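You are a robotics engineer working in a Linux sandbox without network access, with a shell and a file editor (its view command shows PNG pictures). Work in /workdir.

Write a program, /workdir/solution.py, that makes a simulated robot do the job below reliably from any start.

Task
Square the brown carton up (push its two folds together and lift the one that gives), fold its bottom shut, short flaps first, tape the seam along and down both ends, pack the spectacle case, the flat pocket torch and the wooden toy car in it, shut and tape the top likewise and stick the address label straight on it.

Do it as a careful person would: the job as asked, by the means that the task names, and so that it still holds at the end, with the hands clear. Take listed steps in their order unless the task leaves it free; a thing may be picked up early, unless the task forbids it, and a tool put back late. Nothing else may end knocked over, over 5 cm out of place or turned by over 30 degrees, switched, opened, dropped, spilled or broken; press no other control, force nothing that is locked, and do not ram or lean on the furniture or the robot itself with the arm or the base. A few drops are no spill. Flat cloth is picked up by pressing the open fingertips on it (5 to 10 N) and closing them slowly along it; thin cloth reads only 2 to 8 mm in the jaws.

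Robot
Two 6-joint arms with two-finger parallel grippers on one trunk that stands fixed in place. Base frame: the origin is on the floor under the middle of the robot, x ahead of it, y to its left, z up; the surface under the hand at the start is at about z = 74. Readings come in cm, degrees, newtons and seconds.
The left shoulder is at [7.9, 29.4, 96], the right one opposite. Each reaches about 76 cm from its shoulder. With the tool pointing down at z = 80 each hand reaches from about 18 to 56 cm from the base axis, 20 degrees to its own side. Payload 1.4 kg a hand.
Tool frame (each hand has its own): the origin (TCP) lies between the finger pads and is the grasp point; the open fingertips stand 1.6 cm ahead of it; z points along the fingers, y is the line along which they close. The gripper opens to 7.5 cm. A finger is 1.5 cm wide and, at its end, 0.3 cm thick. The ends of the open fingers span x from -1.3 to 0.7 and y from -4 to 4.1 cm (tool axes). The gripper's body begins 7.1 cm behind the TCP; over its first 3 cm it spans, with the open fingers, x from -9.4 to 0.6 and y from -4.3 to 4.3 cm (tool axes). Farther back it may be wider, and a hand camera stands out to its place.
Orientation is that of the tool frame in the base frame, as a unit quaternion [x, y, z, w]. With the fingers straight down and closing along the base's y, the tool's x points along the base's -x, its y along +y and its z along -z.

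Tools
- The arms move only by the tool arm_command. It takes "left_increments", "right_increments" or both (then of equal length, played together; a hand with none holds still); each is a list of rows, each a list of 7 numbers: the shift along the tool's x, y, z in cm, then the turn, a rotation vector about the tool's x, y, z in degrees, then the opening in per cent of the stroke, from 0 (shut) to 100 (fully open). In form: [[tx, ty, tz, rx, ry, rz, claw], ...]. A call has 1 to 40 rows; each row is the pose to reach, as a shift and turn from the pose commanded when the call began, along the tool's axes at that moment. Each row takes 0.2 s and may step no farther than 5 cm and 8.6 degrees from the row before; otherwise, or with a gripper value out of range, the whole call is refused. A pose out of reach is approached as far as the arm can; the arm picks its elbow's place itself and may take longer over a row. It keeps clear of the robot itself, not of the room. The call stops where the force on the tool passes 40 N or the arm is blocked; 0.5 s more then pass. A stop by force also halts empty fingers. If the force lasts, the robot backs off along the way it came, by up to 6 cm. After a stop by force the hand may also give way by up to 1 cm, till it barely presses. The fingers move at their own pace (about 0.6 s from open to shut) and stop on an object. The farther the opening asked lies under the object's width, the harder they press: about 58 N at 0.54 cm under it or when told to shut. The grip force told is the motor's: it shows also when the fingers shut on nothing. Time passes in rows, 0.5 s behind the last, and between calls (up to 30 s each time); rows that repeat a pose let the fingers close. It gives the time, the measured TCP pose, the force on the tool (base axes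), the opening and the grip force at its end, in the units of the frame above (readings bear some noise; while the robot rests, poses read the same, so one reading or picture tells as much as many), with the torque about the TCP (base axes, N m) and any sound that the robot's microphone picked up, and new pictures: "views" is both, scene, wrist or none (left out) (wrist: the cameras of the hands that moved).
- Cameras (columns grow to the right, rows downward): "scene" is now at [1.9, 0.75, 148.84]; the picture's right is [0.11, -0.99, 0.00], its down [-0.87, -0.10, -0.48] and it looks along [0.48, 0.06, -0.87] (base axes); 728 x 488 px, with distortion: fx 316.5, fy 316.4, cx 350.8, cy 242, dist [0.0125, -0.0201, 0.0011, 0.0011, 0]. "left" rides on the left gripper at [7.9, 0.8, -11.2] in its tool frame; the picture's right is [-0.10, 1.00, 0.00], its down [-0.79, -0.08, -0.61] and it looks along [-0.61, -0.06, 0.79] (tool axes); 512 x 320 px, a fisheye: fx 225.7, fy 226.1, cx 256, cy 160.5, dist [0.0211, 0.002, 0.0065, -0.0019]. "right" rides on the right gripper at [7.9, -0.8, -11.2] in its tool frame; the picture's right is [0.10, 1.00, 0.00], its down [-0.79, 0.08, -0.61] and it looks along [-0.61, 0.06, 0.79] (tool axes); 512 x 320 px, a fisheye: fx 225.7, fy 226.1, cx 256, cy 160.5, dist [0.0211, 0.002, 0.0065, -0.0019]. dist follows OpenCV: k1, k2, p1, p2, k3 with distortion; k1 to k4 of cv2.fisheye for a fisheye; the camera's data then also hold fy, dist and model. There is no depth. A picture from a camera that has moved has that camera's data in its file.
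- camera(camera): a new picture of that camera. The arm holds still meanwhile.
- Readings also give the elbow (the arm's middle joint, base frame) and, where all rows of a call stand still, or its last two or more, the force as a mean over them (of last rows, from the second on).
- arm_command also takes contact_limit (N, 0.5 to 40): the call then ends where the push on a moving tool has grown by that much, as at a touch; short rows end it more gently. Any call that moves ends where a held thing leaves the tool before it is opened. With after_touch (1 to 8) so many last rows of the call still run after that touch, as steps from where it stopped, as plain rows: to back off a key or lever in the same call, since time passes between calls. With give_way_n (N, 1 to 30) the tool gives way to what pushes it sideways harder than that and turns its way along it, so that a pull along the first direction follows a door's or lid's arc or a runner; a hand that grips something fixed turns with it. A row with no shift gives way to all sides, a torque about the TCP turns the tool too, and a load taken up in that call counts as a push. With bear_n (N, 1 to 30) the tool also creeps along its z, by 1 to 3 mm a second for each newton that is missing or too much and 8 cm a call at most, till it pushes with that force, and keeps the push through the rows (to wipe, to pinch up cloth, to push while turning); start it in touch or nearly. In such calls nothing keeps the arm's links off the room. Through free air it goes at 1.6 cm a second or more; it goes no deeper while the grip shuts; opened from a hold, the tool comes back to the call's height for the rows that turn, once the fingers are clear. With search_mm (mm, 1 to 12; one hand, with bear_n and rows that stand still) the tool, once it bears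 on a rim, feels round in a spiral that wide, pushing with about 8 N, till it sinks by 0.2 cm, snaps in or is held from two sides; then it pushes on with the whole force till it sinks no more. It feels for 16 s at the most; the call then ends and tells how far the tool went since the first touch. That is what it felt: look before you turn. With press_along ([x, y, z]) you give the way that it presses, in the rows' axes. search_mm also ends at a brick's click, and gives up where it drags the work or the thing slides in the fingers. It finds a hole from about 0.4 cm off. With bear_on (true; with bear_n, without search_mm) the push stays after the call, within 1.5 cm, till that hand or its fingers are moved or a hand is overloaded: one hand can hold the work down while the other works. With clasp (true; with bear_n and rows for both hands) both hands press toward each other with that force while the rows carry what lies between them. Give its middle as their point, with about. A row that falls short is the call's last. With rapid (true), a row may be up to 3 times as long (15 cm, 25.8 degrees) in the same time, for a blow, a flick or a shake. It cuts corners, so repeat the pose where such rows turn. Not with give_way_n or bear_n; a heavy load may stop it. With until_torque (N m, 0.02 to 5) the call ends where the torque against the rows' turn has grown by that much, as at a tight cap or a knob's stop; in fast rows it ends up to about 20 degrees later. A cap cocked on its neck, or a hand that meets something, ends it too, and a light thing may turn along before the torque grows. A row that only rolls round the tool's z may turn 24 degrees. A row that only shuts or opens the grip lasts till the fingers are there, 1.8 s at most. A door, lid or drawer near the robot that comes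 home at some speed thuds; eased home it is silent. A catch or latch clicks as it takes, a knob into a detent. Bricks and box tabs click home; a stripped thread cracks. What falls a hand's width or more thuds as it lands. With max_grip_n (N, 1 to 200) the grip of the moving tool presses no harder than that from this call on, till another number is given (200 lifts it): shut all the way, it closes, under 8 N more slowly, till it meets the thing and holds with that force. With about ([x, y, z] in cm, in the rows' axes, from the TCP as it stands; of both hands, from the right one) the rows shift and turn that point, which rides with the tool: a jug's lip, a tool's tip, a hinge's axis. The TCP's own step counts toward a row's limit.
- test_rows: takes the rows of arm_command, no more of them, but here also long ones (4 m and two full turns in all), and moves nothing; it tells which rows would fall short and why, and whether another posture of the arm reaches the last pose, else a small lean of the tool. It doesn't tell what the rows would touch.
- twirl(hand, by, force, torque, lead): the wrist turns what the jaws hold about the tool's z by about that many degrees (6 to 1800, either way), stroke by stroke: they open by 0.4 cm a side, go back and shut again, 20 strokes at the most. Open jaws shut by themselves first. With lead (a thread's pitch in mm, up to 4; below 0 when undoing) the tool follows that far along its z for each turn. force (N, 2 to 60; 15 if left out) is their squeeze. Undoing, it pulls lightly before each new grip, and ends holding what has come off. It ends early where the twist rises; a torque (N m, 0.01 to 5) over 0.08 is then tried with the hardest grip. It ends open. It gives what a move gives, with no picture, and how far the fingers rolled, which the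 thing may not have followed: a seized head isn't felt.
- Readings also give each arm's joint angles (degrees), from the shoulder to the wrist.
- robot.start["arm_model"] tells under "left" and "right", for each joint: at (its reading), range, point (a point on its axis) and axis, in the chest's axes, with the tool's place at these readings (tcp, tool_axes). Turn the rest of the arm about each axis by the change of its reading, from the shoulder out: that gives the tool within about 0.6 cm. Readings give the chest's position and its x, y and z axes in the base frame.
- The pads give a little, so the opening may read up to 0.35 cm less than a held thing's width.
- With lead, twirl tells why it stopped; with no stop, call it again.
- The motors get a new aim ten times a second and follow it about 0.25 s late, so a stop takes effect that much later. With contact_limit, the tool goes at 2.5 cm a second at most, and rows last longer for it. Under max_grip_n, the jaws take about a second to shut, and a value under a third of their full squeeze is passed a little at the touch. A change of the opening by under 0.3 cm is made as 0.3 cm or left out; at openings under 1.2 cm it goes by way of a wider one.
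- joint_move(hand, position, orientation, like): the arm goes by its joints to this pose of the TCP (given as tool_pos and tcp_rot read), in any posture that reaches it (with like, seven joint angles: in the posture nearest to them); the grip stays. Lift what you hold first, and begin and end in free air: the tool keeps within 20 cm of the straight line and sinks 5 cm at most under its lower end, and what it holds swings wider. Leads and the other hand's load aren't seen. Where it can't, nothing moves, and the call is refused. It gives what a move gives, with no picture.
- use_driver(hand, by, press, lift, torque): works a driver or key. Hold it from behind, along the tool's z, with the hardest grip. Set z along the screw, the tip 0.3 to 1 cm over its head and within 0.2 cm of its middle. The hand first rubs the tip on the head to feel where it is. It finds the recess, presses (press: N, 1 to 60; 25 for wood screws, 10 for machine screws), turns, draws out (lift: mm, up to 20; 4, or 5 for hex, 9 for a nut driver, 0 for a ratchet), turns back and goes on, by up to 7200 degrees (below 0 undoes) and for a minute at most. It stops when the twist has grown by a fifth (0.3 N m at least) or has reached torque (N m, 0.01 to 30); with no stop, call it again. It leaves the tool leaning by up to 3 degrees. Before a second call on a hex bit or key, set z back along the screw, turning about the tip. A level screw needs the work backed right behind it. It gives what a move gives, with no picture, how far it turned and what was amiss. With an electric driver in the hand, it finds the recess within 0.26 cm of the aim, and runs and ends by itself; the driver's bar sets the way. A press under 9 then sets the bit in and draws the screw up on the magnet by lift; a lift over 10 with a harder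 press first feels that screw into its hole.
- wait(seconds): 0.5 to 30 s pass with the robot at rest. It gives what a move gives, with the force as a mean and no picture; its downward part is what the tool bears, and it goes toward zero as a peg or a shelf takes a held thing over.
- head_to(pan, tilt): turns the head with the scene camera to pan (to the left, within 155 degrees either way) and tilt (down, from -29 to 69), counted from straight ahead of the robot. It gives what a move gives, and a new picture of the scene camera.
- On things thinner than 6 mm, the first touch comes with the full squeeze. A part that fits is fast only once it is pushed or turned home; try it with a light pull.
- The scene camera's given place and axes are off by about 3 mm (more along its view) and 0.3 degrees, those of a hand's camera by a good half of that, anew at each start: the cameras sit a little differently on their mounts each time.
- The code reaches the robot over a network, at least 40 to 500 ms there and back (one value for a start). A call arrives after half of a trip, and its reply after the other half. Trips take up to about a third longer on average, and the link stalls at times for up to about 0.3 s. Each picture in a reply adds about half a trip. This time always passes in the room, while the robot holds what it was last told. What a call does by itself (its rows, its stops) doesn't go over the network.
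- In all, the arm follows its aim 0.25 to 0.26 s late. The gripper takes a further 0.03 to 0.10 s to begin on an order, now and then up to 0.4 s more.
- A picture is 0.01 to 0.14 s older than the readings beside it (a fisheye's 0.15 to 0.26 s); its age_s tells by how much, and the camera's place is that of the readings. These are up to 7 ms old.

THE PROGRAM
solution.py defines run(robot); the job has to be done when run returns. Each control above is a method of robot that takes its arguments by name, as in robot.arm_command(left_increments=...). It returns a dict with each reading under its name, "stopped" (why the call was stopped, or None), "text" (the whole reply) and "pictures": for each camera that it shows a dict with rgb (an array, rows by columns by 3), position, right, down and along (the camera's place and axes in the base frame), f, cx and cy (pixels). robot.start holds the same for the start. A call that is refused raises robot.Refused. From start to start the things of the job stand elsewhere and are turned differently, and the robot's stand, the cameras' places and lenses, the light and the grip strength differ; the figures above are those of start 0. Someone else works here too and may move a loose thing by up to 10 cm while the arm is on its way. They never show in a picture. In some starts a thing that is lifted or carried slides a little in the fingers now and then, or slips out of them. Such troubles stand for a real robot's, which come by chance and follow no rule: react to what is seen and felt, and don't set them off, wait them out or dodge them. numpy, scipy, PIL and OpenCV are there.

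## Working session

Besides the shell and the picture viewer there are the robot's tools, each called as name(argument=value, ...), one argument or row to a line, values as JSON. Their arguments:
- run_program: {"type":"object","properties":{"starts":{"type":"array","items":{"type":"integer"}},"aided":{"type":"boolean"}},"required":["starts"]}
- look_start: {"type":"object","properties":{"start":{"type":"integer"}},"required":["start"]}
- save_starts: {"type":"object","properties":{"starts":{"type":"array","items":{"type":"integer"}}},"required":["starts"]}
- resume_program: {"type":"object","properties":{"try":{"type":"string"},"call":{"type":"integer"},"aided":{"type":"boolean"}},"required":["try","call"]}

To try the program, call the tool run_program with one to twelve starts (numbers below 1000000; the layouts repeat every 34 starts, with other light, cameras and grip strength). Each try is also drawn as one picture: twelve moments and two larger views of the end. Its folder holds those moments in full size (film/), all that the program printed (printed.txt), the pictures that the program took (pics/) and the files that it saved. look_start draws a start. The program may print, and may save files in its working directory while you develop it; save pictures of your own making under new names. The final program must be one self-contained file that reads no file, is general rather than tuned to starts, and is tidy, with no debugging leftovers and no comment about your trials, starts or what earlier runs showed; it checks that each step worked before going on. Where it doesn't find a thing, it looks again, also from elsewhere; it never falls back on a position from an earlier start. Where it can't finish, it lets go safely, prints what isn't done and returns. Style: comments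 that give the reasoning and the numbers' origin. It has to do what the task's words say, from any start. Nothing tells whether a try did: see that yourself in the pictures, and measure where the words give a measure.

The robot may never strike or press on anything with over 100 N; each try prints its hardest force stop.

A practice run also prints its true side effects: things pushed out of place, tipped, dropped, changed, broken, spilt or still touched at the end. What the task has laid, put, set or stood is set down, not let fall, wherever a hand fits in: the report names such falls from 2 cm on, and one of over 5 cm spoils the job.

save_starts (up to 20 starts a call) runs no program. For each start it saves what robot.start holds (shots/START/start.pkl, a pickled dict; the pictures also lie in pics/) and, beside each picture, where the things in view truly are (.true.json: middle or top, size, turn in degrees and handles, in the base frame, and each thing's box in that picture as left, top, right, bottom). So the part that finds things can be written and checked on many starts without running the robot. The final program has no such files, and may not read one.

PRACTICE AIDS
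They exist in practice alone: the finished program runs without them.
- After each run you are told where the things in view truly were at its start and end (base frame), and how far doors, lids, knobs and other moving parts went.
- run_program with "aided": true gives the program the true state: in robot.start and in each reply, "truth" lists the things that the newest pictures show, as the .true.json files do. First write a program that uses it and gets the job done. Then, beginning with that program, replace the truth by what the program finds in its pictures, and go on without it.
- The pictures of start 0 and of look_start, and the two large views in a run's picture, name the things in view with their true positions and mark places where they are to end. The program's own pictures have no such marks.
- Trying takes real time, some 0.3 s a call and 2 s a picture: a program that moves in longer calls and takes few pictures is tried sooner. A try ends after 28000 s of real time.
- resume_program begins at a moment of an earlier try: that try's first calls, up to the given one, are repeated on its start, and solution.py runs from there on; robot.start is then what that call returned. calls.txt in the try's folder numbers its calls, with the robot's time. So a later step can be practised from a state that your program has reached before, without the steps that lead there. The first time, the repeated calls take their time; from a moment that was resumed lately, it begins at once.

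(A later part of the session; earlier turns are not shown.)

```bash
cd /workdir && cat src/steps5.py && cat src/steps1.py
```

```text
# ---------------------------------------------------------------- turning over
# Between two finger ends the carton swings as on an axle. This point of the end walls is about level with its centre of
# mass and nearer, so that the carton comes to hang with its far wall down once it is lifted by 5.5 cm.
AXLE, LIFT = vec(0, -4.2, -1.6), 8.0
CLASP = 14  # N; the fingers hold on card with a seventh of their push, and the carton weighs 1 N


def laid_over(carton, shift, turn=90):
    """The carton after such a turn and a shift, seen from its open end."""
    T = turned(carton.T, carton.seam, -turn, apply(carton.T, AXLE)) @ pose(0 * Z, rot(X, 180))
    return Carton(T, carton.shear, carton.lower, carton.upper).moved(shift).resting()


def clasp_plan(job, shift, skip=()):
    """The hands only shift, for the carton slides out between finger ends that turn. They keep out of its swing, and
    touch it with a corner: a finger's end that lies flat on the wall would keep it from swinging."""
    carton = job.carton
    swing = Block(carton.T @ pose(AXLE + 4 * Z), (LENGTH + 2 * CARD, 28, 36))

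    def way(hand, *slope):
        T, out = on_wall(carton, OUTWARD[hand] * X, AXLE, *slope), OUTWARD[hand] * carton.seam
        held = [T, shifted(T, LIFT * Z), shifted(T, shift + 0.8 * Z)]
        if abs(T[:3, 0] @ out) > 0.36 and all(solve(hand, squeezing(hand, H, -CLASP * out))[1] > 2 for H in held):
            return [shifted(T, 3 * out), *held, shifted(held[-1], 4 * out + 2 * Z)]

    return choose_clasp(job, way, (0, 30, -30, -45, 60, -60, 150, -150, 180),
                        lambda pitch, inward, roll: 3 * max(0, 0.55 - abs(cos(roll)) * cos(inward)),
                        work=[[swing]] * 3 + [laid_over(carton, shift).blocks()] * 2, skip=["carton", *skip])


def rising(job, carton, floor=-99.0):
    """How well a lying carton can be stood up, were the loose things away, and balls round what that sweeps over.
    The carton may come to lie a little nearer to the robot than meant, where the left wrist meets the right shoulder."""
    cartons = carton_way(job, carton, LOOSE)
    spheres = np.vstack([filled(c.blocks()) for c in cartons[:-1]])
    score = min(room(spheres, job.others("carton", *LOOSE) + TRUNK) - 0.5, job.inside_edge([carton.middle]) - 7)
    if score <= floor:
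        return score, spheres
    plan = stand_plan(job, carton_way(job, carton.moved(-1.5 * X), LOOSE), LOOSE)
    return min(score, plan.score + 0.5), np.vstack([spheres, *job.shapes("left", plan.way or [], 0)])


def choose_lying_place(job, first=True):
    """How far to shift the carton so that it can be stood up again. Reserves the room."""
    best = (-99, None, None)
    for along, across in sorted(itertools.product((0, -4, 4, 8), (0, 4, 6, 8, 12)), key=lambda p: math.dist(p, (0, 7.1))):
        shift = along * job.carton.seam + across * job.carton.across
        score, spheres = rising(job, laid_over(job.carton, shift), best[0])
        if score > best[0]:
            plan = clasp_plan(job, shift, LOOSE)
            if plan.score > best[0]:
                swept = [b for hand, way in plan.way.items() for b in job.shapes(hand, way, 0)]
                best = (min(score, plan.score), shift, np.vstack([spheres, *swept]))
        if best[0] > 0.6:
            break
    if best[0] < 0 and differ(job.carton.T, job.carton.but(T=job.bench).resting().T, 2, 5) and first:
        slide_to(job, job.bench, 2, 5)
        return choose_lying_place(job, False)
    if best[1] is None:
        raise Failed("found no place to turn the carton over")
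    job.reserve(best[2])
    return best[1]


def lay_ready(job):
    """Slides the lying carton to where it can be stood up, if it has come to lie badly."""
    best = (stand_plan(job, carton_way(job, job.carton)).score + 0.7, job.carton)
    for x, y in sorted(itertools.product(range(43, 53, 3), range(-28, -11, 4)), key=lambda p: math.dist(p, (48, -19))):
        if best[0] < 0.2:
            carton = job.carton.moved(vec(x, y, 0) - job.carton.middle * (1, 1, 0), -58 - bearing(job.carton.seam))
            if room(filled(carton.hull()), job.others("carton")) > 1:
                best = max(best, (rising(job, carton, best[0])[0], carton), key=lambda entry: entry[0])
    slide_to(job, best[1].T, 2, 7)


def tail_share(sight, carton):
    """How much of the tape on the left end shows where it would be."""
    middle = vec(-LENGTH / 2 - CARD, 0, (1 if carton.upper is None else -1) * (HEIGHT / 2 - 1.8))
    return sight.mask("tape")[sight.draw([prism(carton.T @ pose(middle), oblong(0, 4), -1.8, 1.8)]) > 0].mean()


def see_which(job, *guesses):
    """Tells which way up the carton has come to rest. Its outlines are much alike, so the tape has the last word."""
    job.park(*HANDS)
    for head in HEAD_POSES[:3]:
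        sight = job.look(head=head)
        fits = [job.fit_carton(sight, guess, 7.5) for guess in guesses]
        shares = [tail_share(sight, carton) if carton else 0 for carton in fits]
        if TRACE: print("   which", shares)
        if max(shares) > 0.3:
            return job.put_carton(fits[np.argmax(shares)])
    raise Failed("lost sight of the carton")


def lay_over(job):
    """Lifts the carton between the hands till it has swung round, and lays it on its far wall."""
    shift = choose_lying_place(job)
    make_room(job)
    carton = job.carton
    try:
        carried = carry_clasped(job, feasible(clasp_plan(job, shift), "clasp the carton").way, CLASP)
    except Stopped:
        carried = True
        for hand in HANDS:
            job.back_off(hand)
    if carried:
        job.blocks["carton"] += laid_over(carton, shift).hull()
        see_which(job, carton.moved(shift), laid_over(carton, shift), laid_over(carton, shift, 180))
    job.reserve()


def turn_over(job):
    """A quarter turn between the hands, and another one by a flap."""
    for _ in range(6):
        if job.carton.upper is None:
            lay_over(job)
    if job.carton.upper is None:
        raise Failed("the carton did not swing over")
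    if job.carton.axis[2] < 0.5:
        lay_ready(job)
    stand_up(job)
    if job.pinching("left"):
        steer(job, "left", tilt=TIPPED)
    else:
        to_bench(job, 3, 7)
    spread_long_flaps(job)


# ---------------------------------------------------------------- packing
def in_carton(carton, along, across, height, tilt=0.0):
    """The hand pointing down into the carton with its camera toward the left end and its finger ends at that height over
    the bottom. It is 20.2 cm long, so it fits no other way. A tilt takes the finger ends toward the far wall."""
    p = carton.middle + along * carton.seam + across * carton.across + (height - HEIGHT / 2) * Z
    return tip_at(p, rot(carton.seam, tilt) @ frame(-Z, x=-carton.seam))


def packing_way(carton, across, height, tilt, ease):
    """The hand goes in with room on the fingers' side. Then it shifts till they touch the flap there, which leaves all
    the spare 1.8 cm to the camera, whatever the errors. With the camera in, it shifts back, or the wrist's motor would
    land on that flap. Over the carton it leans as far as the arm's reach asks."""
    rim, low = HEIGHT + FLAP, max(height + 1, 5)
    return [in_carton(carton, -0.5, 0, rim + 3.5, ease), in_carton(carton, -0.5, 0, rim - 4, ease / 3),
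            in_carton(carton, -0.5, 0, rim - 8.5), in_carton(carton, 2.0, 0, rim - 8.5),
            in_carton(carton, 1.6, across, rim - 9, tilt), in_carton(carton, 1.4, across, low, tilt),
            in_carton(carton, 0.2, across, low, tilt), in_carton(carton, 0.2, across, height + 1, tilt)]


# Where each thing goes: how far from the middle toward the far wall, on how high a bed, and the hand's tilt. The hand is
# too long to reach the carton's ends, so there are two lanes only and the torch lies on the case. The wrist's motor
# stands out toward the far flap, so that lane is nearer to the middle.
PACKING = {"spectacle case": (-3.6, 0, -5), "wooden toy car": (3.1, 0, 13), "flat pocket torch": (-3.4, 3.4, -2)}


def shows_inside(job, name):
    sight = job.look("right")
    mouth = prism(job.carton.T, oblong(LENGTH - 2, WIDTH - 2), -3, 0)
    return np.count_nonzero(sight.mask(GOODS[name][0]) & (sight.draw([mouth]) > 0)) > 150


def within_reach(job, name, spare, least, place):
    """Whether the right hand can take a good there from straight above, as it has to for packing, with the least room
    given, and also so many spare centimetres farther out. Near full stretch, the arm sags and swings."""
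    return any(score > least and solve("right", shifted(place @ grip, HOVER * Z + spare * outward("right", place)))[1] > 0
               for score, _, grip in good_grips(job, name, place, "right", upright=True))


def at_hand(job, name, least=0):
    return within_reach(job, name, 1.5, least, job.places[name])


def passing_on(job, name):
    """What a good's new spot has to be like, if the right hand cannot pack it from the old one."""
    return partial(within_reach, job, name, 2.5, 0.33), 0.15


def lies_inside(job, name):
    """Looks for a good that has been let go. The head sees it in the carton as if it lay on the table there."""
    if name not in job.places:
        job.search(name)
    if job.carton.hull()[0].distance(job.places[name][:3, 3] + Z) < 0:
        job.remove(name)
    return name not in job.places


@again_if_missed
@again_if_lost
def pack_good(job, name):
    def grip(place):
        if not within_reach(job, name, 0, -1.8, place):
            raise Missed("cannot reach the " + name)
        return "right", good_grips(job, name, place, "right", upright=True)[0].way

    if lies_inside(job, name):
        return job.packed.add(name)
    # A good comes to lie a centimetre off its spot, so less room has to do once it has been moved.
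    for least in (0, -1, -1.4):
        if not at_hand(job, name, least):
            move_good(job, name, *passing_on(job, name))
    job.park("left")
    take_good(job, name, grip)
    across, bed, tilt = PACKING[name]
    for _ in range(4):
        plan = feasible(job.choose("right", lambda ease: packing_way(job.carton, across, bed + 1.3, tilt, ease), [range(0, 31, 6)],
                                   cost=lambda ease: 0.04 * ease, enough=2.0, opening=job.width("right"), skip=["carton"]),
                        "reach into the carton")
        job.travel("right", plan.way[0], 0.75)
        if still_there(job):
            break
    job.settle({"right": plan.way[0]}, turn=True)
    job.move("right", *[job.ahead("right", T) for T in plan.way[1:3]], step=1.5, turn=4)
    job.move("right", *[job.ahead("right", T) for T in plan.way[3:]], step=1.2, turn=4)
    job.feel(["right"], -Z, farthest=2.2)
    let_go(job, "right", job.width("right") + (1.0 if name != "wooden toy car" else 1.4), 0)
    out = in_carton(job.carton, 0.8, across, 9, tilt), in_carton(job.carton, 1.2, 0, 11), *plan.way[1::-1]
    job.move("right", *out, step=1.5, turn=4)
    if not shows_inside(job, name):
        raise Missed("the %s does not show in the carton" % name)
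    job.packed.add(name)


def pack(job):
    """The car may go in at any time, so it goes first if it lies at hand or where the others have to be passed on."""
    case, car, torch = PACKING
    for name in (case, torch, car):
        for blocking in (car, torch):
            if name not in job.places or at_hand(job, name) or moving_plan(job, name, *passing_on(job, name)).score > -1.5:
                break
            if blocking == car and car in job.places:
                pack_good(job, car)
            elif blocking == torch != name:
                move_good(job, torch, lambda place: place[1, 3] > 22)
        if name not in job.packed:
            pack_good(job, name)


# ---------------------------------------------------------------- keeping track
# Both arms turned out to the sides, and head poses (pan, tilt). From the first, the whole table shows.
PARKED = {hand: chain(hand, vec(yaw, -5, 5, 80, 0, 0))[0] for hand, yaw in zip(HANDS, (82, -82))}
HEAD_POSES = [(-12, 58), (20, 55), (-40, 55), (-12, 40)]
OPEN = 7.5
LOOSE = [*GOODS, "tape gun"]


class Job(Arms):
    """The arms, and what is known about the things on the table."""

    def __init__(self, robot):
        super().__init__(robot)
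        self.places, self.colours, self.head = {}, {}, None
        self.held, self.packed = {}, set()  # by hand: a loose thing, the grip on it and where it was taken
        self.outline = self.carton = self.bench = self.gun_home = None
        self.label_grip, self.label_laid = None, False
        self.reserved = np.zeros((0, 4))  # balls round what the coming moves will sweep over

    def put(self, name, T):
        self.places[name], self.blocks[name] = T, KINDS[name].blocks(T)
        if name == "carton":
            self.walls = []

    def remove(self, name):
        self.places.pop(name, None)
        self.blocks.pop(name, None)

    def put_carton(self, carton):
        self.remove("carton")
        self.carton, self.blocks["carton"], self.walls = carton, carton.hull(), carton.blocks()

    def reserve(self, spheres=np.zeros((0, 4))):
        self.reserved = spheres[spheres[:, 2] - spheres[:, 3] < TABLE + 8]

    def others(self, *names):
        return [block for name, blocks in self.blocks.items() if name not in names for block in blocks]

    def inside_edge(self, points):
        """How far the points all are within the table's edge."""
        return min(cv2.pointPolygonTest(self.outline, (float(p[0]), float(p[1])), True) for p in points)

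    def pinching(self, hand):
        return CARD / 3 < self.width(hand) < 1

    def back_off(self, hand):
        """Draws a hand back along its fingers till it is clear of the carton, and away from the arm's limits."""
        for _ in range(4):
            T = self.at(hand)
            out = outward(hand, T)
            goals = [shifted(turned(drawn_back(T, 5.5), cross(Z, out), tilt, apply(T, -4 * Z)), up * Z - inward * out)
                     for tilt in (0, 12, -12) for inward in (0, 1.5, 3) for up in (1.5, 0)]
            with contextlib.suppress(Stopped):
                self.move(hand, max(goals, key=lambda goal: min(5, solve(hand, goal)[1])), step=1.2)
            if room(self.body(hand), self.blocks.get("carton", ())) > 0:
                return

    def park(self, *hands):
        for hand in hands:
            if differ(self.aim[hand], self.at(hand), 2, 8):
                # The hand still bears on something.
                self.move(hand, shifted(self.at(hand), 5 * Z))
            if gap(self.aim[hand], PARKED[hand])[0] > 1:
                self.travel(hand, PARKED[hand])

    def look(self, camera="scene", head=HEAD_POSES[0]):
        if camera == "scene" and head != self.head:
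            reply, self.head = self.call("head_to", pan=head[0], tilt=head[1]), head
        else:
            reply = self.call("camera", camera=camera)
        pic = reply["pictures"][camera]
        colour = table_colour(pic["rgb"])
        if colour is not None:
            self.colours[camera] = colour
        if not self.colours:
            raise Failed("cannot see the table")
        colour = self.colours.get(camera, next(iter(self.colours.values())))
        return Sight(pic, colour, self.at(camera)[:3, 3] if camera in HANDS else None)

    def find(self, name, sight):
        """Looks for a thing where no other one is known to be. Tells whether it showed."""
        known = self.places.get(name)
        if sight.fisheye:
            allowed = sight.draw([prism(known, circle(0, 0, 32), 0, 0)]) > 0
        else:
            allowed = grown(sight.draw([prism(pose(TABLE * Z), self.outline[:, 0], 0, 0)]), 3)
        solids = [solid for n, T in self.places.items() if n != name for solid in KINDS[n].solids(T)]
        if name == "tape gun" and self.walls:
            solids += self.carton.panels()
        if solids:
            allowed &= ~grown(sight.draw(solids), 3)
        T = KINDS[name].find(sight, allowed)
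        if T is not None:
            # The goods are the same from either end: keep the end that was meant.
            turn = 180 if name in GOODS and known is not None and T[:3, 0] @ known[:3, 0] < 0 else 0
            self.put(name, T @ pose(0 * Z, rot(Z, turn)))
        return T is not None

    def gone(self, name, sight):
        """Whether the table shows where a thing lay."""
        outline = sight.draw(KINDS[name].solids(self.places[name])) > 0
        return (outline & sight.mask("table")).sum() > 0.4 * outline.sum()

    def review(self, sight):
        """Finds again the things that have been moved. True if none has."""
        moved = [name for name in LOOSE if name in self.places and self.gone(name, sight)]
        for name in moved:
            self.find(name, sight)
        return not moved

    def search(self, *names):
        """Looks for things with the head, from pose to pose and with the free arms out of the way.

        What is hidden where it was last seen is taken to be there still; a hand looks for itself before it takes it.
        """
        self.park(*[hand for hand in HANDS if hand not in self.held])
        for head in HEAD_POSES:
            sight = self.look(head=head)
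            if self.outline is None:
                self.outline = sight.table()
            names = [name for name in names if not self.find(name, sight)]
            if not names:
                return
        sight = self.look()
        names = [name for name in names if name not in LOOSE or name not in self.places or self.gone(name, sight)]
        if names:
            raise Failed("cannot find the " + ", ".join(names))

    def printed(self, sight):
        """The leaflet's pixels. Its drawings have the card's colour."""
        return grown(sight.draw(KINDS["leaflet"].solids(self.places["leaflet"])), 2)

    def fit_carton(self, sight, guess, around, shear=0, tilt=0):
        """Fits the carton's place on the table, and its shear and its tilt about the seam within so many degrees.
        None if it doesn't fit."""
        def model(*values):
            x, y, yaw, more, tipped = np.eye(5)[:, free] @ values
            carton = guess.but(T=turned(guess.T, guess.seam, tipped, guess.middle), shear=guess.shear + more)
            return carton.moved(vec(x, y, 0), yaw).resting()

        hidden = sight.behind(np.vstack([self.body(hand) for hand in HANDS]), 0.7) & ~sight.mask("table")
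        # The goods and the label show amid the card.
        card = sight.mask("card", "tape")
        hidden |= sight.mask("red", "blue", "lime") | binary_fill_holes(card)
        if self.label_grip or self.label_laid:
            hidden |= grown(sight.mask("grey") & (sight.light > 0.1), 2) & ~sight.mask("table")
        score = np.where(card, ~self.printed(sight), -1.0 * ~hidden)
        free = np.flatnonzero([1, 1, 1, shear, tilt])
        shifts = np.linspace(-around, around, 2 * int(around / 2.5) + 1)
        starts = itertools.product(shifts, shifts, [0], np.unique(np.linspace(-shear, shear, 5)), np.unique([-tilt, 0]))
        found, share, against = sight.fit(score, lambda *p: model(*p).panels(), np.array(list(starts))[:, free],
                                          vec(2, 2, 8, 10, 5)[free])
        drawn = sight.draw(model(*found).panels())
        known = [solid for name, T in self.places.items() for solid in KINDS[name].solids(T)]
        beside = (sight.mask("card") & grown(drawn, 20) & ~grown(drawn | sight.draw(known), 2)).sum() / drawn.sum()
        bare = sight.mask("table")[drawn > 0].mean()
        if TRACE > 1: print("      fit %.2f %.2f %.3f %.3f" % (share, against, beside, bare))
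        # Deep shade inside is not of the card's colour either, so a snug outline will also do.
        fits = against < 0.08 and beside < 0.06 or against < 0.25 and beside + bare < 0.06
        return model(*found) if share > 0.25 and fits else None

    def see_carton(self, guess, shear=0, tilt=0):
        """Looks for the carton near the guess and then up to 10 cm from it, each time from three head poses."""
        for around, head in itertools.product((1.5, 10), HEAD_POSES[:3]):
            sight = self.look(head=head)
            self.review(sight)
            carton = self.fit_carton(sight, guess, around, shear, tilt)
            if carton:
                self.put_carton(carton)
                return carton
        return None


def footing(job, place, overhang):
    """How well the carton stands there: away from the feeder and the leaflet, and not farther over the table's edge."""
    body = Block(place @ pose(10 * Z), (LENGTH + 0.7, WIDTH + 0.7, 20))
    free = room(body.balls(), job.blocks["label"] + job.blocks["leaflet"])
    return min(free, 6) + 2 * min(job.inside_edge(corners(body)) + overhang, 0)


def choose_bench(job):
    """Where the carton is to stand for folding and packing.

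    By the joints' ranges, both hands can pinch its flaps if its seam heads -57 degrees through (46, -23). Nearer to the
    robot, the seam has to be farther right and more across, or the left hand would meet the robot's stand.
    """
    def place(nearer, aside, turn):
        return lying(46 - nearer, -23 - 0.13 * nearer * abs(nearer) + aside, -57 - 0.8 * nearer - 0.17 * nearer ** 2 + turn)

    def worth(nearer, aside, turn):
        return footing(job, place(nearer, aside, turn), -1) - 0.25 * abs(nearer) - 0.3 * abs(aside) - 0.2 * abs(turn)

    return place(*max(itertools.product(range(-3, 7), (-4, -2, 0, 2, 4), (-5, 0, 5)), key=lambda choice: worth(*choice)))


def taping_place(job):
    """Around (42.5, -19.5) and with a heading of -48 degrees, the gun reaches both ends and the arms pass each other."""
    return max((lying(42.5 + x, -19.5 + y, -48) for x in (-2, 0, 1.5, 3) for y in (-3, 0, 2)),
               key=lambda T: footing(job, T, 2) - 0.5 * math.dist(T[:2, 3], (42.5, -19.5)))


def bench_room(job):
    """The part of the table that the carton takes up at the bench, with room for shearing it and for the tape gun."""
    return Block(job.bench @ pose(-1.5 * X), (41, 23, 40))
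```

```bash
cd /workdir && cat tools/dry.py; ./build e40 && cp solution.py /tmp/sol_bg.py; (LIM=0 nohup ./py tools/dry_bg.py -h > /tmp/dry_all.txt 2>&1 &) ; sleep 1; echo started
```

```text
# offline run of solution.py with a perfect robot and perception: ./py tools/dry.py [-v] layouts...
import sys,pickle,glob,os,copy,time,io,contextlib,numpy as np
from scipy.spatial.transform import Rotation as Rot
F=pickle.load(open('/workdir/view/found.pkl','rb')); src=open('/workdir/solution.py').read()
st0=pickle.load(open(glob.glob('/workdir/runs/040_start0/log.pkl')[0],'rb'))[0]
NAMES={'carton':'brown carton','tape gun':'blue tape gun','leaflet':'carton leaflet','label':'address label'}
def one(n):
    g={}; exec(src,g); g['DRY']=True; g['VERBOSE']='-vv' in sys.argv
    class R:
        class Refused(Exception): pass
        def __init__(s): s.s={k:v for k,v in st0.items() if k not in('pictures','truth')}; s.s['text']=''; s.s['stopped']=None; s.start=dict(s.s); s.calls=0; s.shut={}
        def arm_command(s,**k):
            job=g['JOB'][0]; s.calls+=1
            for h in('left','right'):
                rows=k.get(h+'_increments')
                if rows:
                    r=rows[-1]; T=job.aim[h]@g['pose'](r[:3],g['from_rotvec'](r[3:6])); m=len(rows); last=np.eye(4)
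                    for row in rows:
                        M=g['pose'](row[:3],g['from_rotvec'](row[3:6])); d,a=g['gap'](last,M); last=M; assert d<=5 and a<=8.6,(d,a)
                    s.s[h+'_tool_pos']=list(T[:3,3]); s.s[h+'_tcp_rot']=list(Rot.from_matrix(T[:3,:3]).as_quat())
                    f=sys._getframe(); w=0.0
                    while f:
                        if f.f_code.co_name=='take': w=sum(f.f_locals['widths'])/2
                        if f.f_code.co_name=='take_label': w=.03
                        if f.f_code.co_name=='grasp_flap': w=.3
                        f=f.f_back
                    s.s[h+'_grip_width']=r[6]*.075 if r[6] else (s.s[h+'_grip_width'] if s.shut.get(h) else w); s.shut[h]=not r[6]
            s.s['t']+=m*.2+.8; return dict(s.s)
        def __getattr__(s,n): return lambda **k:dict(s.s)
    J=g['Job']; slid=[]; _sl=g['slide_carton']
    g['slide_carton']=lambda job,goal:(_sl(job,goal),slid.append(goal))
    def look(s,*a,**k): s.outline=F[n]['outline']; s.robot.calls+=1
    def find(s,name,sight):
        if name not in s.places: s.put(name,slid[-1] if name=='carton' and slid else F[n][NAMES.get(name,name)])
        return True
    def see_carton(s,guess,*a,**k):
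        if k.get('shear')==23:
            if not opened: return None
            guess=g['on_its_side'](s.places['carton'],46)
        s.put_carton(guess); return guess
    opened=[]; _oc=g['open_carton']; g['open_carton']=lambda job,goal,*a:(opened.append((job.places['carton'],goal)),_oc(job,goal,*a))
    J.look,J.find,J.see_carton=look,find,see_carton
    if 'dry_patch' in g: g['dry_patch']()
    r=R(); out=io.StringIO(); t=time.time()
    with contextlib.redirect_stdout(out): g['run'](r)
    lines=out.getvalue().split('\n')
    if not any(a.startswith('-v') for a in sys.argv):
        lim=float(os.environ.get('LIM',0.3))
        lines=[l for l in lines if l.startswith(('FAILED','  !!')) or l.startswith('  plan') and float(l.split()[1])<lim]
    b=g['JOB'][0].bench
    return f"{n}: t{r.s['t']:.0f} calls {r.calls} cpu {time.time()-t:.0f} bench {b[0,3]:.0f} {b[1,3]:.0f} {g['bearing'](b[:3,0]):.0f} moves {out.getvalue().count('== moved')}"+''.join(f" slid {T[0,3]:.0f} {T[1,3]:.0f} {g['bearing'](T[:3,0]):.0f}" for T in slid)+''.join(' open %d %d %d'%(A[0,3],A[1,3],g['bearing'](A[:3,0]))+(' -> %d %d %d'%(B[0,3],B[1,3],g['bearing'](B[:3,0])) if g['differ'](A,B,.1,1) else '') for A,B in opened)+''.join('\n   '+l.strip()[:170] for l in lines if l.strip())
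os.chdir('/tmp')
ns=[int(a) for a in sys.argv[1:] if a[0]!='-'] or range(34)
from multiprocessing import Pool
import re,collections
agg=collections.OrderedDict(); heads=[]
with Pool(2) as p:
    for n,o in zip(ns,p.imap(one,ns)):
        if any(a.startswith('-v') for a in sys.argv): print(o,flush=True); continue
        L=o.split('\n'); heads.append(re.sub(r' calls \d+| bench| t\d+','',L[0]))
        for l in L[1:]:
            l=l.strip()
            if l.startswith('plan'): w=l.split(); key=' '.join(w[2:]).split(' (')[0]+' '+' '.join(re.findall(r'[lr] [a-zA-Z0-9/ =-]+@\d+',l.split(')')[-1])); key=re.sub(r'=-?\d+','',key); v=w[1]
            elif l.startswith('!!'): w=l.split(); key='margin '+w[3]+' '+w[-1]; v=w[4]
            else: key=l.split(" ['")[0][:90]+' '+l.split(" ['")[-1][-50:]; v=''
            agg.setdefault(key,[]).append(f'{n}:{v}' if v else str(n))
if '-h' in sys.argv: print(' | '.join(heads))
for k,v in agg.items(): print(k,'=>',' '.join(v[:8]),f'(+{len(v)-8})' if len(v)>8 else '')
started
```

```bash
cd /workdir && cat src/steps3.py
```

```text
# ---------------------------------------------------------------- forming the carton
# Angle of the short walls and the squeeze (N) at it, which falls as the walls get a lever. Past 100 degrees a wall
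# would meet the left hand.
SQUEEZE = [(2, 24), (4, 24), (7, 23), (15, 16), (22, 12), (35, 8), (50, 6), (70, 4), (90, 4), (102, 4)]
SPRUNG = 45  # about where the walls spring back to
OUTWARD = {"left": -1, "right": 1}


def on_its_side(flat, shear):
    """The flat carton with its short walls raised, on the long wall that was under."""
    right = flat[:3, 0]
    T = pose(flat[:3, 3] + (cos(shear) - 1) * WIDTH / 2 * right, frame(cross(right, Z), x=right))
    return Carton(T, shear).resting()


def at_fold(hand, flat, slope, angle=2, force=0.0, outside=0.0, height=0.7):
    """The closed finger ends against a fold, pressing toward the other one. The right fold rises with the angle.

    The hand's slope is its tilt away from the carton, its lean toward the robot, a half turn or none, and how much nearer
    to the robot than the fold's middle it is. A leaning hand rolls, so that the lowest corner of its finger ends leads.
    """
    tilt, lean, roll, nearer = slope
    out = OUTWARD[hand] * flat[:3, 0]
    middle = flat[:3, 3] - nearer * flat[:3, 1] + height * Z
    p = middle + ((LENGTH + WIDTH) / 2 + outside) * out
    push = -force * cos(angle / 2) * out
    if hand == "right":
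        p = p + WIDTH * (out * (cos(angle) - cos(2)) + Z * (sin(angle) - sin(2)))
        push = force * unit(middle - (LENGTH + WIDTH) / 2 * out - p)
    else:
        p = p + np.clip(angle - 50, 0, 40) / 80 * Z
        tilt += max(0, angle - 100 + 0.75 * (90 - 2 * tilt)) * 0.4
    R = frame(-Z * cos(tilt) - out * sin(tilt), x=-flat[:3, 1]) @ rot(Z, roll + OUTWARD[hand] * min(lean, 20))
    return loaded(hand, tip_at(p, rot(flat[:3, 0], lean) @ R), (push, p))


def hardest(hand, flat, slope):
    """The hardest squeeze that a hand can give. The robot takes an arm for blocked if a joint lags by over 22 degrees."""
    resting, pressing = (solve(hand, at_fold(hand, flat, slope, 2, force))[0] for force in (0, 20))
    return 20 * 19.5 / np.abs(pressing - resting).max()


def folds_plan(job, stages, skip=()):
    """Slopes with which both hands can follow the carton through stages of its flat place, the angle and the force.

    If they only slide it, the hands may stand more upright, and they may be at the flaps' edges too.
    """
    def way(hand, tilt, lean, roll, nearer):
        slope = tilt, lean, roll, nearer
        if lean and roll or opens and hardest(hand, stages[0][0], slope) < 25:
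            return None
        if all(solve(hand, at_fold(hand, flat, slope, *stage))[1] > 2 for flat, *stage in stages):
            return (come_down(at_fold(hand, stages[0][0], slope, outside=2.8))
                    + [at_fold(hand, flat, slope, angle) for flat, angle, _ in stages])

    def cost(tilt, lean, roll, nearer):
        # At a lean of 50 degrees the hand's camera is as low as the finger ends.
        return 0.04 * abs(tilt - tilts[0]) + 0.015 * lean + 0.06 * max(0, lean - 40) + 0.3 * nearer / places[-1]

    opens = stages[-1][1] > 2
    tilts, places = ((28, 20, 36), (0, 3)) if opens else ((15, 25, 35), (0, 5, 10))
    best = Plan(-99.0, None, None)
    for nearer in places:
        if best.score < 0.8:
            plan = job.choose_both(way, [tilts, range(0, 51, 10), (0, 180), [nearer]], opening=0, enough=2.0, cost=cost,
                                   skip=["carton", *skip])
            best = max(best, plan, key=lambda entry: entry.score)
    return best


def feel_table(job, plan):
    """Brings the finger ends down beside the folds and gives the height that they read on the table."""
    flat = job.places["carton"]
    for hand in HANDS:
        job.opening[hand] = 0
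        job.travel(hand, shifted(plan.way[hand][0], Z))
    sight = job.look()
    if not job.review(sight) or not job.find("carton", sight) or differ(job.places["carton"], flat, 1.2, 4):
        raise Missed("something has moved")
    job.put("carton", flat)
    # The finger ends can be 2 cm higher or lower than they read.
    job.glide(**{h: [job.ahead(h, shifted(plan.way[h][1], 1.8 * Z))] for h in HANDS}, step=1)
    felt = {h: tip[2] - TABLE for h, tip in job.feel(HANDS, -Z, farthest=5.2).items()}
    if max(felt.values()) > 2.6:
        job.missed += [plan.way[h][1] for h in HANDS if felt[h] > 2.6]
        raise Missed("a hand does not get down to the table")
    return felt


class Squeeze:
    """Both hands on the folds of the flat carton.

    Pushed at its outer corners the carton is at dead centre, and only a push at the creases between the two layers opens
    it. These lie 0.35 and 0.9 cm over the table. So the hands' height is put right again and again as the wrists bend.
    """

    def __init__(self, job, plan, heights):
        self.job, self.slopes, self.flat, self.angle = job, plan.choice, job.places["carton"], 2
        felt = feel_table(job, plan)
        # A leaning hand that drags on the table digs in, so the hands keep above it till they have met the folds.
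        job.glide(**{h: [shifted(job.aim[h], Z)] for h in HANDS})
        self.height = {h: felt[h] + max(above, 0.35) for h, above in zip(HANDS, heights)}
        self.outside, self.lift = dict.fromkeys(HANDS, 2.2), dict.fromkeys(HANDS, 0.3)
        self.level(0)
        # The command for a push lies higher than the fold, so the hands must touch before they push.
        for outside in np.arange(1.9, -2.5, -0.45):
            self.outside = dict.fromkeys(HANDS, outside)
            self.level(0, 0.8)
            if self.slack() < -1.1:
                self.outside = {h: outside + self.behind(h) for h in HANDS}
                self.height = {h: felt[h] + above for h, above in zip(HANDS, heights)}
                return
        raise Stopped("the fingers do not meet the folds")

    def unloaded(self, hand):
        return apply(at_fold(hand, self.flat, self.slopes[hand], self.angle, 0, self.outside[hand], self.height[hand]), TIP)

    def behind(self, hand):
        return OUTWARD[hand] * self.flat[:3, 0] @ (self.job.tip(hand) - self.unloaded(hand))

    def slack(self):
        """How much nearer to each other the finger ends are than they should be."""
        return -sum(map(self.behind, HANDS))

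    def follow(self, stages, **options):
        # Each newton bends the hand down by 0.013 cm more than it reads.
        self.job.glide(**{h: [at_fold(h, self.flat, self.slopes[h], angle, force, self.outside[h],
                                      self.height[h] + self.lift[h] + 0.013 * force) for angle, force in stages]
                          for h in HANDS}, **options)
        self.angle = stages[-1][0]

    def level(self, force, share=1.0):
        self.follow([(self.angle, force)], step=0.7)
        for h in HANDS:
            self.lift[h] += np.clip(share * (self.unloaded(h)[2] + 0.013 * force - self.job.tip(h)[2]), -0.4, 0.4)

    def hold(self, force):
        self.level(force)
        if self.slack() > 1 + force / 12:
            raise Stopped("a finger has slid over its fold")

    def carry(self, goal, force, up):
        """Takes the carton to another place, so far above the table."""
        self.height = {h: z + up for h, z in self.height.items()}
        for self.flat in [self.flat] * (up > 0) + slide_way(self.flat, goal):
            self.job.put("carton", self.flat)
            self.hold(force)
        self.height = {h: z - up for h, z in self.height.items()}


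def leave_folds(job, flat):
    """Outward and up. Far out, or next to the feeder, the hands come nearer as they rise."""
    def way(hand, out, nearer):
        return [shifted(job.at(hand), out * OUTWARD[hand] * flat[:3, 0] + up * (Z - nearer * X)) for up in (1.5, 4, 7)]

    job.glide(**{h: job.choose(h, partial(way, h), [(3, 1.5), (0, 0.3, 0.7)], lambda out, nearer: 0.5 * (3 - out) + nearer,
                               opening=0, skip=["carton"]).way for h in HANDS})


def slide_way(flat, goal, count=0):
    return [blend(flat, goal, t) for t in np.linspace(0, 1, count or 1 + steps(flat, goal, 2.5, 5))]


def sliding(flat, goal):
    return [(place, 2, 5) for place in slide_way(flat, goal, 4)]


def opening(flat, goal):
    return ([(flat, *SQUEEZE[0])] + [(place, *SQUEEZE[3]) for place in slide_way(flat, goal, 3)]
            + [(goal, *stage) for stage in SQUEEZE[6::3]] + [(goal, 80, 4), (goal, SPRUNG, 0)])


def slide_carton(job, goal):
    """Slides the flat carton between the finger ends, which just clear the table."""
    plan = feasible(folds_plan(job, sliding(job.places["carton"], goal)), "slide the carton")
    squeeze = Squeeze(job, plan, (0.35, 0.6))
    squeeze.carry(goal, 3.5, 0)
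    squeeze.level(0)


def open_carton(job, goal, height, harder):
    """Squeezes the two folds together and lifts the right one on its arc. Once the folds have opened a little they are
    grooves that hold the finger ends, and the carton can be carried by them to where it is wanted next."""
    flat = job.places["carton"]
    squeeze = Squeeze(job, feasible(folds_plan(job, opening(flat, goal)), "reach the carton's folds"), (0.15, height))
    limit = min(31, *[hardest(hand, flat, slope) for hand, slope in squeeze.slopes.items()])
    stages = [(angle, min(limit, force * harder)) for angle, force in SQUEEZE]
    for share in (0.3, 0.55, 0.8, 1):
        squeeze.hold(share * stages[0][1])
    squeeze.follow(stages[:4], step=1)
    if differ(flat, goal, 1, 3):
        squeeze.carry(goal, stages[3][1], 1.0)
    squeeze.follow(stages[3:7], step=1)
    # At 50 degrees, a carton that has come up flat keeps the hands 3.7 cm farther apart.
    if squeeze.slack() < -1.5:
        return squeeze.follow([(35, 6), (20, 6), (7, 6), (2, 5), (2, 0)], step=1)
    squeeze.follow(SQUEEZE[7:], step=1)
    job.call("wait", seconds=8)
    squeeze.follow([(90, 3), (70, 2), (55, 1), (SPRUNG, 0)], step=1.5)


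def choose_places(job):
    """Where to leave the opened carton for standing it up, and whether to slide it there before opening it.

    The nearer it has to lie to the robot, the more it must be turned to the left hand, which takes it by a flap.
    The loose things are taken to be away, and the room that all this takes is reserved.
    """
    def goals():
        yield flat
        grid = [lying(x, y, yaw) for x, y, yaw in itertools.product(range(35, 51, 3), range(-34, -1, 4), range(-130, -69, 10))
                if yaw < -100 + 4 * (x - 39)]
        good = lying(48, -20, -85), lying(41, -30, -120)
        yield from sorted(grid, key=lambda T: min((0.6 * vec(*gap(T, flat)) + gap(T, G)) @ vec(1, 0.3) for G in good))
        # In a tight spot, the best place of the grid is improved by small steps.
        for step in [sign * step for step in np.diag([1, 2, 4]) for sign in (1, -1)] * 3:
            if best[1] is not None and best[0] < 0:
                yield lying(*vec(*best[1][:2, 3], bearing(best[1][:3, 0])) + step)

    flat, fixed, best = job.places["carton"], job.others("carton", *LOOSE), (-99, None)
    for goal in goals():
        free = 2 if goal is flat else room(filled(KINDS["carton"].blocks(goal)), fixed)
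        if free < max(0.3, best[0] + 0.7):
            continue
        cartons = carton_way(job, on_its_side(goal, SPRUNG), LOOSE)
        stand = stand_plan(job, cartons, LOOSE)
        for slide in (False, True)[:1 + (goal is not flat)]:
            score, ways = min(free - 0.7, stand.score + 0.5), [("left", stand.way)]
            for stages in [opening(goal, goal), sliding(flat, goal)] if slide else [opening(flat, goal)]:
                if score > best[0]:
                    plan = folds_plan(job, stages, LOOSE)
                    score, ways = min(score, plan.score + 1 - 0.6 * slide), ways + list((plan.way or {}).items())
            if score > best[0]:
                best = (score, goal, slide, cartons, ways)
            if best[0] > 0.8:
                break
        if best[0] > 0.8:
            break
    if best[1] is None:
        raise Failed("found no place to open the carton")
    _, goal, slide, cartons, ways = best
    swept = [KINDS["carton"].blocks(T) for T in slide_way(flat, goal)] + [carton.blocks() for carton in cartons]
    job.reserve(np.vstack([*map(filled, swept), *(b for hand, way in ways for b in job.shapes(hand, way, 0))]))
    return goal, slide


def has_opened(job):
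    """Looks whether the carton is a lying tube or still flat."""
    flat = job.places["carton"]
    if job.see_carton(on_its_side(flat, 25), shear=23) and job.carton.shear > 18:
        return True
    job.put("carton", flat)
    job.search("carton")
    return False


def square_up(job):
    """If the carton stays flat, the right hand meets its fold higher next time and squeezes harder. If it slides over the
    fold, it meets it lower. The two steps differ, so that no height comes twice."""
    height, harder, planned_for = 1.1, 1.1, None
    for _ in range(16):
        if planned_for is None or differ(job.places["carton"], planned_for, 1, 3):
            planned_for, (goal, slide) = job.places["carton"], choose_places(job)
        if make_room(job):
            continue
        try:
            if slide:
                slide_carton(job, goal)
            else:
                open_carton(job, goal, height, harder)
                height, harder = height + 0.11, min(1.3, harder + 0.1)
        except Missed:
            job.search("carton", *LOOSE)
            continue
        except Stopped:
            height = max(0.7, height - 0.15)
        leave_folds(job, job.places["carton"])
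        if has_opened(job):
            return job.reserve()
    raise Failed("the carton did not open")


def see_again(job, shear=0, tilt=0):
    if not job.see_carton(job.carton, shear, tilt):
        raise Failed("lost sight of the carton")
    return job.carton


def still_there(job, shear=0):
    before = job.carton
    return not differ(see_again(job, shear).T, before.T, 1.5, 5)


def again_if_missed(step):
    """Repeats a step if the carton turns out to be elsewhere before the hand has done anything to it."""
    def repeated(job, *args):
        for _ in range(4):
            try:
                return step(job, *args)
            except Missed:
                pass
        return step(job, *args)
    return repeated


def arrive(job, hand, opening, way, shear=0):
    """Brings a hand to the beginning of a way. The last centimetres are in line with it, as far as there is room, for the
    fingers' wide sides hang lower than their ends."""
    job.opening[hand] = opening
    back = unit(way[0][:3, 3] - way[1][:3, 3])
    rate = partial(job.rate, hand, opening=opening, skip=["carton"], work=[job.walls], mates=[job.body(other(hand))])
    leads = [shifted(way[0], by * back) for by in (6, 4.5, 3, 1.5, 0)]
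    job.travel(hand, next(T for T in leads if rate([T]) >= min(1.5, rate(leads[-1:]))))
    job.move(hand, way[0], step=2)
    if not still_there(job, shear):
        raise Missed("the carton does not stay in place")


def grasp_flap(job, hand, opening, way, shear=0):
    """The way's second pose has the jaws round the flap. They shut halfway before they follow the rest of it."""
    arrive(job, hand, opening, way, shear)
    around, *rest = [job.ahead(hand, T) for T in way[1:]]
    job.move(hand, around, step=1.5)
    if rest:
        job.jaws(hand, opening / 2)
        job.move(hand, *rest, step=1.5)
    job.jaws(hand, 0)
    if not job.pinching(hand):
        job.jaws(hand, opening)
        job.move(hand, *way[-2::-1])
        before = job.carton
        moved = see_again(job, 15 * before.soft).T @ inv(before.T)
        job.missed = [moved @ T for T in job.missed + way[-1:]]
        raise Missed("cannot get hold of a flap")
    job.missed.clear()


def pinch(along, slant, flip, reach=5.8):
    """The hand on a flap, in the flap's frame. With a slant of 90 it comes along the crease."""
    return pose([along, 0, reach], frame(vec(sin(slant), 0, -cos(slant)), y=flip * Y))


def at_bench(job, carton, shear):
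    """The carton on the bench. However it is sheared, its far wall is in the same place."""
    carton = carton.but(T=job.bench, shear=shear)
    return carton.moved((job.bench[:3, 1] - carton.across) * WIDTH / 2).resting()


def carton_way(job, start, skip=()):
    """Poses of the carton from lying to standing on the bench, on the way that keeps farthest from other things."""
    goal = at_bench(job, start, start.shear)
    yaw = wrap(bearing(goal.seam) - bearing(start.seam))
    upright = pose(start.middle, goal.moved(yaw=-yaw).T[:3, :3])

    def way(lift, late_shift, late_turn):
        found = []
        for t in np.linspace(0, 1, 9):
            carton = start.but(T=blend(start.T, upright, min(1, 1.15 * t)))
            carton = carton.moved((goal.middle - start.middle) * t ** late_shift, yaw * t ** late_turn)
            found.append(carton.resting(lift * min(1, 5 * t, 4 * (1 - t))))
        return found

    best = (-99, None)
    for choice in itertools.product((3, 5.5), (0.6, 1, 2), (0.6, 1, 2)):
        cartons = way(*choice)
        free = room(np.vstack([filled(c.blocks()) for c in cartons[1:-1]]), job.others("carton", *skip) + TRUNK)
        best = max(best, (free, cartons), key=lambda entry: entry[0])
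        if free > 1.5:
            break
    return best[1]


def stand_plan(job, cartons, skip=()):
    """The flap bends outward as far as the hand must point down to take it, and keeps a third of that bend. For packing,
    that is room for the wrist.

    The lower finger keeps a centimetre more from the short flap beside it: rising under that, it would shear the tube flat.
    """
    start = cartons[0]

    def way(bend, along, slant, reach):
        grip = pinch(along, slant, -1, reach)
        held = [c.hinge(1, -bend * max(0.35, 1 - i / 3)) @ grip for i, c in enumerate(cartons)]
        level = pose((start.hinge(1, 0) @ grip)[:3, 3], held[0][:3, :3])
        # The tilted jaws have the lower finger farther out, and that is the one that must not miss the flap.
        return [shifted(level, (10.8 - reach) * start.axis), shifted(level, -2.5 * sin(bend) * start.axis), held[0]] + held

    beside = [Block(start.hinge(2) @ pose(FLAP / 2 * Z), (WIDTH, CARD + 2, FLAP + 2))]
    work = [start.blocks() + beside] * 2 + [start.blocks(held=1) + beside] * 2 + [c.blocks(held=1) for c in cartons[1:]]
    return job.choose("left", way, [range(5, 36, 10), range(1, 8), range(-75, -29, 5), (6.2, 7)], work=work,
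                      opening=[OPEN, OPEN, 4] + [1] * len(cartons), skip=["carton", *skip], enough=2.0,
                      cost=lambda bend, along, slant, reach: 0.02 * (bend if start.lower else 25 - min(bend, 25))
                      + 0.08 * max(0, bend - 25) + 0.03 * along + reach - 6.2)


@again_if_missed
def stand_up(job):
    """Takes the lying carton by its upper long flap and stands it on the bench. The left hand keeps hold."""
    if job.carton.axis[2] > 0.5:
        return
    cartons = carton_way(job, job.carton)
    plan = feasible(stand_plan(job, cartons), "stand the carton up")
    grasp_flap(job, "left", OPEN, plan.way[:3], 6 * (job.carton.lower is not None))
    try:
        job.move("left", *plan.way[4:], step=1.5, turn=4, hold=1)
    except Stopped:
        # It has come to lie or to stand somewhere on its way.
        job.blocks["carton"] += cartons[-1].hull()
        job.jaws("left", 3.5)
        job.back_off("left")
        job.park(*HANDS)
        guesses = cartons[0], cartons[-1], cartons[-1].moved(yaw=-25), cartons[0].moved(yaw=25)
        if not job.carton.soft:
            see_which(job, *guesses)
        elif not any(job.see_carton(guess, 15) for guess in guesses):
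            raise Failed("lost sight of the carton")
        raise Missed("the carton slips out of the fingers")
    # If the pinch is nearer to the flap's edge than meant, the hand now bears on the carton.
    job.move("left", shifted(job.aim["left"], max(0, (job.at("left") - job.aim["left"])[2, 3]) * Z))
    job.put_carton(cartons[-1].folded(1, -0.35 * plan.choice[0]))


LONG_FLAP = {"left": 1, "right": 3}  # the far one and the near one
TIPPED = 4  # a crease is stiffer than the carton is heavy, so one pinch holds it about so many degrees off upright
SPREAD = -38  # a long flap that is bent out so far springs back to about -17 degrees


def off_flap(job, hand, k):
    """Opens a pinch and leaves over the flap's edge."""
    job.jaws(hand, 3.5)
    job.move(hand, shifted(job.aim[hand], 5.5 * job.carton.hinge(k)[:3, 2]))


@again_if_missed
def take_long_flap(job, hand, cartons):
    """A hand takes its long flap from above, on its own half, with a grip that it can keep through these poses of the
    carton. If the other hand holds its flap, it is taken to go along."""
    k, mate, cartons = LONG_FLAP[hand], other(hand), [job.carton] * 2 + cartons
    mates = job.pinching(mate) and job.shapes(mate, holding(job, mate, cartons))

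    def way(*choice):
        held = [c.hinge(k) @ pinch(*choice) for c in cartons]
        return [shifted(held[0], 5 * Z)] + held[1:]

    plan = feasible(job.choose(hand, way, [(4, 6, 8), range(-75, 46, 15), (1, -1)], skip=["carton"], mates=mates,
                               opening=[OPEN] * 2 + [2] * (len(cartons) - 2), work=[c.blocks() for c in cartons],
                               cost=lambda along, slant, flip: 0.1 * (8 - along) + 0.01 * abs(slant + 15)), "take a long flap")
    grasp_flap(job, hand, OPEN, plan.way[:2])


def holding(job, hand, cartons, k=None):
    """The poses of a hand that keeps its pinch on a long flap through these poses of the carton."""
    k = k or LONG_FLAP[hand]
    return [carton.hinge(k) @ inv(job.carton.hinge(k)) @ job.aim[hand] for carton in cartons]


def take_both_flaps(job, cartons):
    """The left hand keeps the pinch that it has, if that will do."""
    if job.pinching("left") and job.rate("left", holding(job, "left", cartons), 1, ["carton"]) < 0:
        take_long_flap(job, "right", cartons[:0])
        off_flap(job, "left", 1)
    for hand in HANDS:
        if not job.pinching(hand):
            take_long_flap(job, hand, cartons)


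def lead_by_flaps(job, cartons, **options):
    job.glide(**{hand: holding(job, hand, cartons) for hand in HANDS}, step=1, **options)
    job.put_carton(cartons[-1])


def off_both_flaps(job):
    for hand, k in LONG_FLAP.items():
        off_flap(job, hand, k)
    job.park("left")


def steer(job, hand, shear=0, tilt=0):
    """Slides the held carton back to the bench: each pinch turns it by the few degrees that the hand is off."""
    seen = see_again(job, shear, tilt)
    goal = at_bench(job, seen, seen.shear)
    job.move(hand, goal.T @ inv(seen.T) @ job.aim[hand], step=1, turn=3)
    job.put_carton(goal)


def on_wall(carton, out, point, pitch, inward, roll):
    """The closed finger ends at that point of the wall that faces out. With inward at 90 degrees they would be square to it."""
    along = np.abs(cross(Z, out))
    R = frame(cos(inward) * (cos(pitch) * along - sin(pitch) * Z) - sin(inward) * out, x=-out) @ rot(Z, roll)
    return carton.T @ tip_at(point + out * (vec(LENGTH, WIDTH, 0) / 2 + 0.9), R)


def squeezing(hand, T, push):
    return loaded(hand, T, (push, apply(T, TIP)))


def choose_clasp(job, way, rolls, cost, **rating):
    return job.choose_both(way, [range(0, 91, 15), (25, 30, 35, 45, 55, 65, 75), rolls], cost=cost, opening=0, enough=2.0, **rating)


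def carry_clasped(job, ways, force):
    """Takes the carton between the finger ends along ways that begin and end clear of it. Tells whether it was still there.

    A stiff hand's push changes by all its size within the error of its place, so the squeeze is put right by its reading.
    """
    def inward(hand, i):
        return unit(apply(ways[other(hand)][i], TIP) - apply(ways[hand][i], TIP))

    def command(hand, i, push, nearer):
        return shifted(squeezing(hand, ways[hand][i], push * inward(hand, i)), nearer * inward(hand, i))

    def squeeze(*stages, hold=0):
        job.glide(**{h: [command(h, *stage) for stage in stages] for h in HANDS}, step=0.7, hold=hold)
        return -np.mean([job.force(h) @ inward(h, 1) for h in HANDS])

    for hand in HANDS:
        job.opening[hand] = 0
        job.travel(hand, ways[hand][0])
    if not still_there(job):
        return False
    give = np.mean([inward(h, 1) @ (apply(command(h, 1, force, 0), TIP) - apply(ways[h][1], TIP)) for h in HANDS]) / force
    free, nearer, last = squeeze((1, 0, -1.3), hold=2), 0.0, len(ways["left"]) - 2
    for _ in range(5):
        lacking = force + free - squeeze((1, force, nearer), hold=2)
        if TRACE: print("   clasp %.1f lacking %.1f nearer %.1f give %.2f" % (free, lacking, nearer, give))
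        if lacking < force / 4:
            break
        nearer += np.clip(give * lacking, 0.25, 0.7)
    squeeze(*[(i, force, nearer) for i in range(2, last + 1)], (last, 0, 0))
    job.glide(**{hand: ways[hand][-1:] for hand in HANDS}, step=1.2)
    return True


def slide_plan(job, aim):
    """The hands take the carton by its ends, or by its long walls where it heads too far forward for that."""
    levels = [c.but(T=pose(c.middle, frame(Z, x=c.seam))) for c in (job.carton, aim)]

    def way(right, hand, *slope):
        out = OUTWARD[hand] * right
        T, there = [on_wall(level, out, 0 * Z, *slope) for level in levels]
        there = tip_at(apply(there, TIP), T[:3, :3])
        before, after = [3 * level.T[:3, :3] @ out for level in levels]
        return [shifted(T, before), T, there, shifted(there, after + 2 * Z)]

    best = Plan(-99.0, None, None)
    for right in (X, -Y) if aim.axis[2] > 0.5 else (X,):
        if best.score < 0:
            plan = choose_clasp(job, partial(way, right), (0, 90, -90, 180), lambda pitch, inward, roll: 0.01 * (75 - inward),
                                work=[job.carton.blocks()] * 2 + [aim.blocks()] * 2, skip=["carton"])
            best = max(best, plan, key=lambda entry: entry.score)
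    return best


def slide_to(job, place, shift, turn):
    """Slides the carton between two finger ends, unless it is within so many centimetres and degrees of the place.

    Where the hands cannot go all the way, a part of it brings the carton to where they can. It lines up with where the
    finger ends truly are, so a further try aims off by as much as the last one missed.
    """
    goal = aim = job.carton.but(T=place).resting()
    for _ in range(5):
        if not differ(job.carton.T, goal.T, shift, turn):
            return
        for share in (1, 0.6, 0.3):
            plan = slide_plan(job, aim.but(T=blend(job.carton.T, aim.T, share)))
            if plan.score > -1.5:
                break
        else:
            return
        if carry_clasped(job, plan.way, 9):
            job.put_carton(goal.but(T=blend(job.carton.T, goal.T, share)))
            missed = wrap(bearing(job.carton.seam) - bearing(see_again(job).seam))
            aim = aim.moved(yaw=np.clip(missed, -8, 8) * (share == 1))


def to_bench(job, shift, turn):
    """A clasp would shear the soft tube, so that is led by a flap."""
    if not job.carton.soft:
        slide_to(job, job.bench, shift, turn)
    elif abs(job.carton.shear - 90) > 12:
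        set_square(job)
    elif differ(job.carton.T, at_bench(job, job.carton, 90).T, shift + 1, turn + 3):
        take_long_flap(job, "left", [at_bench(job, job.carton, job.carton.shear)])
        steer(job, "left")
        off_flap(job, "left", 1)
        job.park("left")
        see_again(job, 8)


def set_square(job):
    """Shears the tube to square by its two long flaps: as far past it as it goes first, since the creases keep only two
    thirds of a bend."""
    if not job.pinching("left"):
        carton = see_again(job, 20)
        take_long_flap(job, "left", [at_bench(job, carton, shear) for shear in (carton.shear, 90, 133)])
    steer(job, "left", 25, TIPPED)
    carton = see_again(job, 10)

    def stages(*shears):
        return [at_bench(job, carton, shear).moved(0.6 * Z - 5 * max(0, -cos(shear)) * job.bench[:3, 0]) for shear in shears]

    take_long_flap(job, "right", stages(carton.shear, 90, 133))
    lead_by_flaps(job, stages(*np.linspace(carton.shear, 133, 9)))
    job.call("wait", seconds=10)
    lead_by_flaps(job, stages(*range(120, 89, -10)) + [at_bench(job, carton, 90).folded(1, 0)], hold=2)
    off_both_flaps(job)
    if abs(see_again(job, 10).shear - 90) > 12:
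        raise Failed("the carton does not stay square")


def spread_long_flaps(job):
    """Bends both long flaps outward, which makes room for the wrist's motor in packing. Pulled apart, they keep the
    carton from tipping."""
    def spread(share):
        return at_bench(job, job.carton, 90).folded(1, share * SPREAD).folded(3, share * SPREAD)

    take_both_flaps(job, [spread(0), spread(1)])
    lead_by_flaps(job, [spread(0.3), spread(0.65), spread(1)], turn=5, hold=8)
    lead_by_flaps(job, [spread(0.45)], turn=5)
    off_both_flaps(job)
    see_again(job)
```

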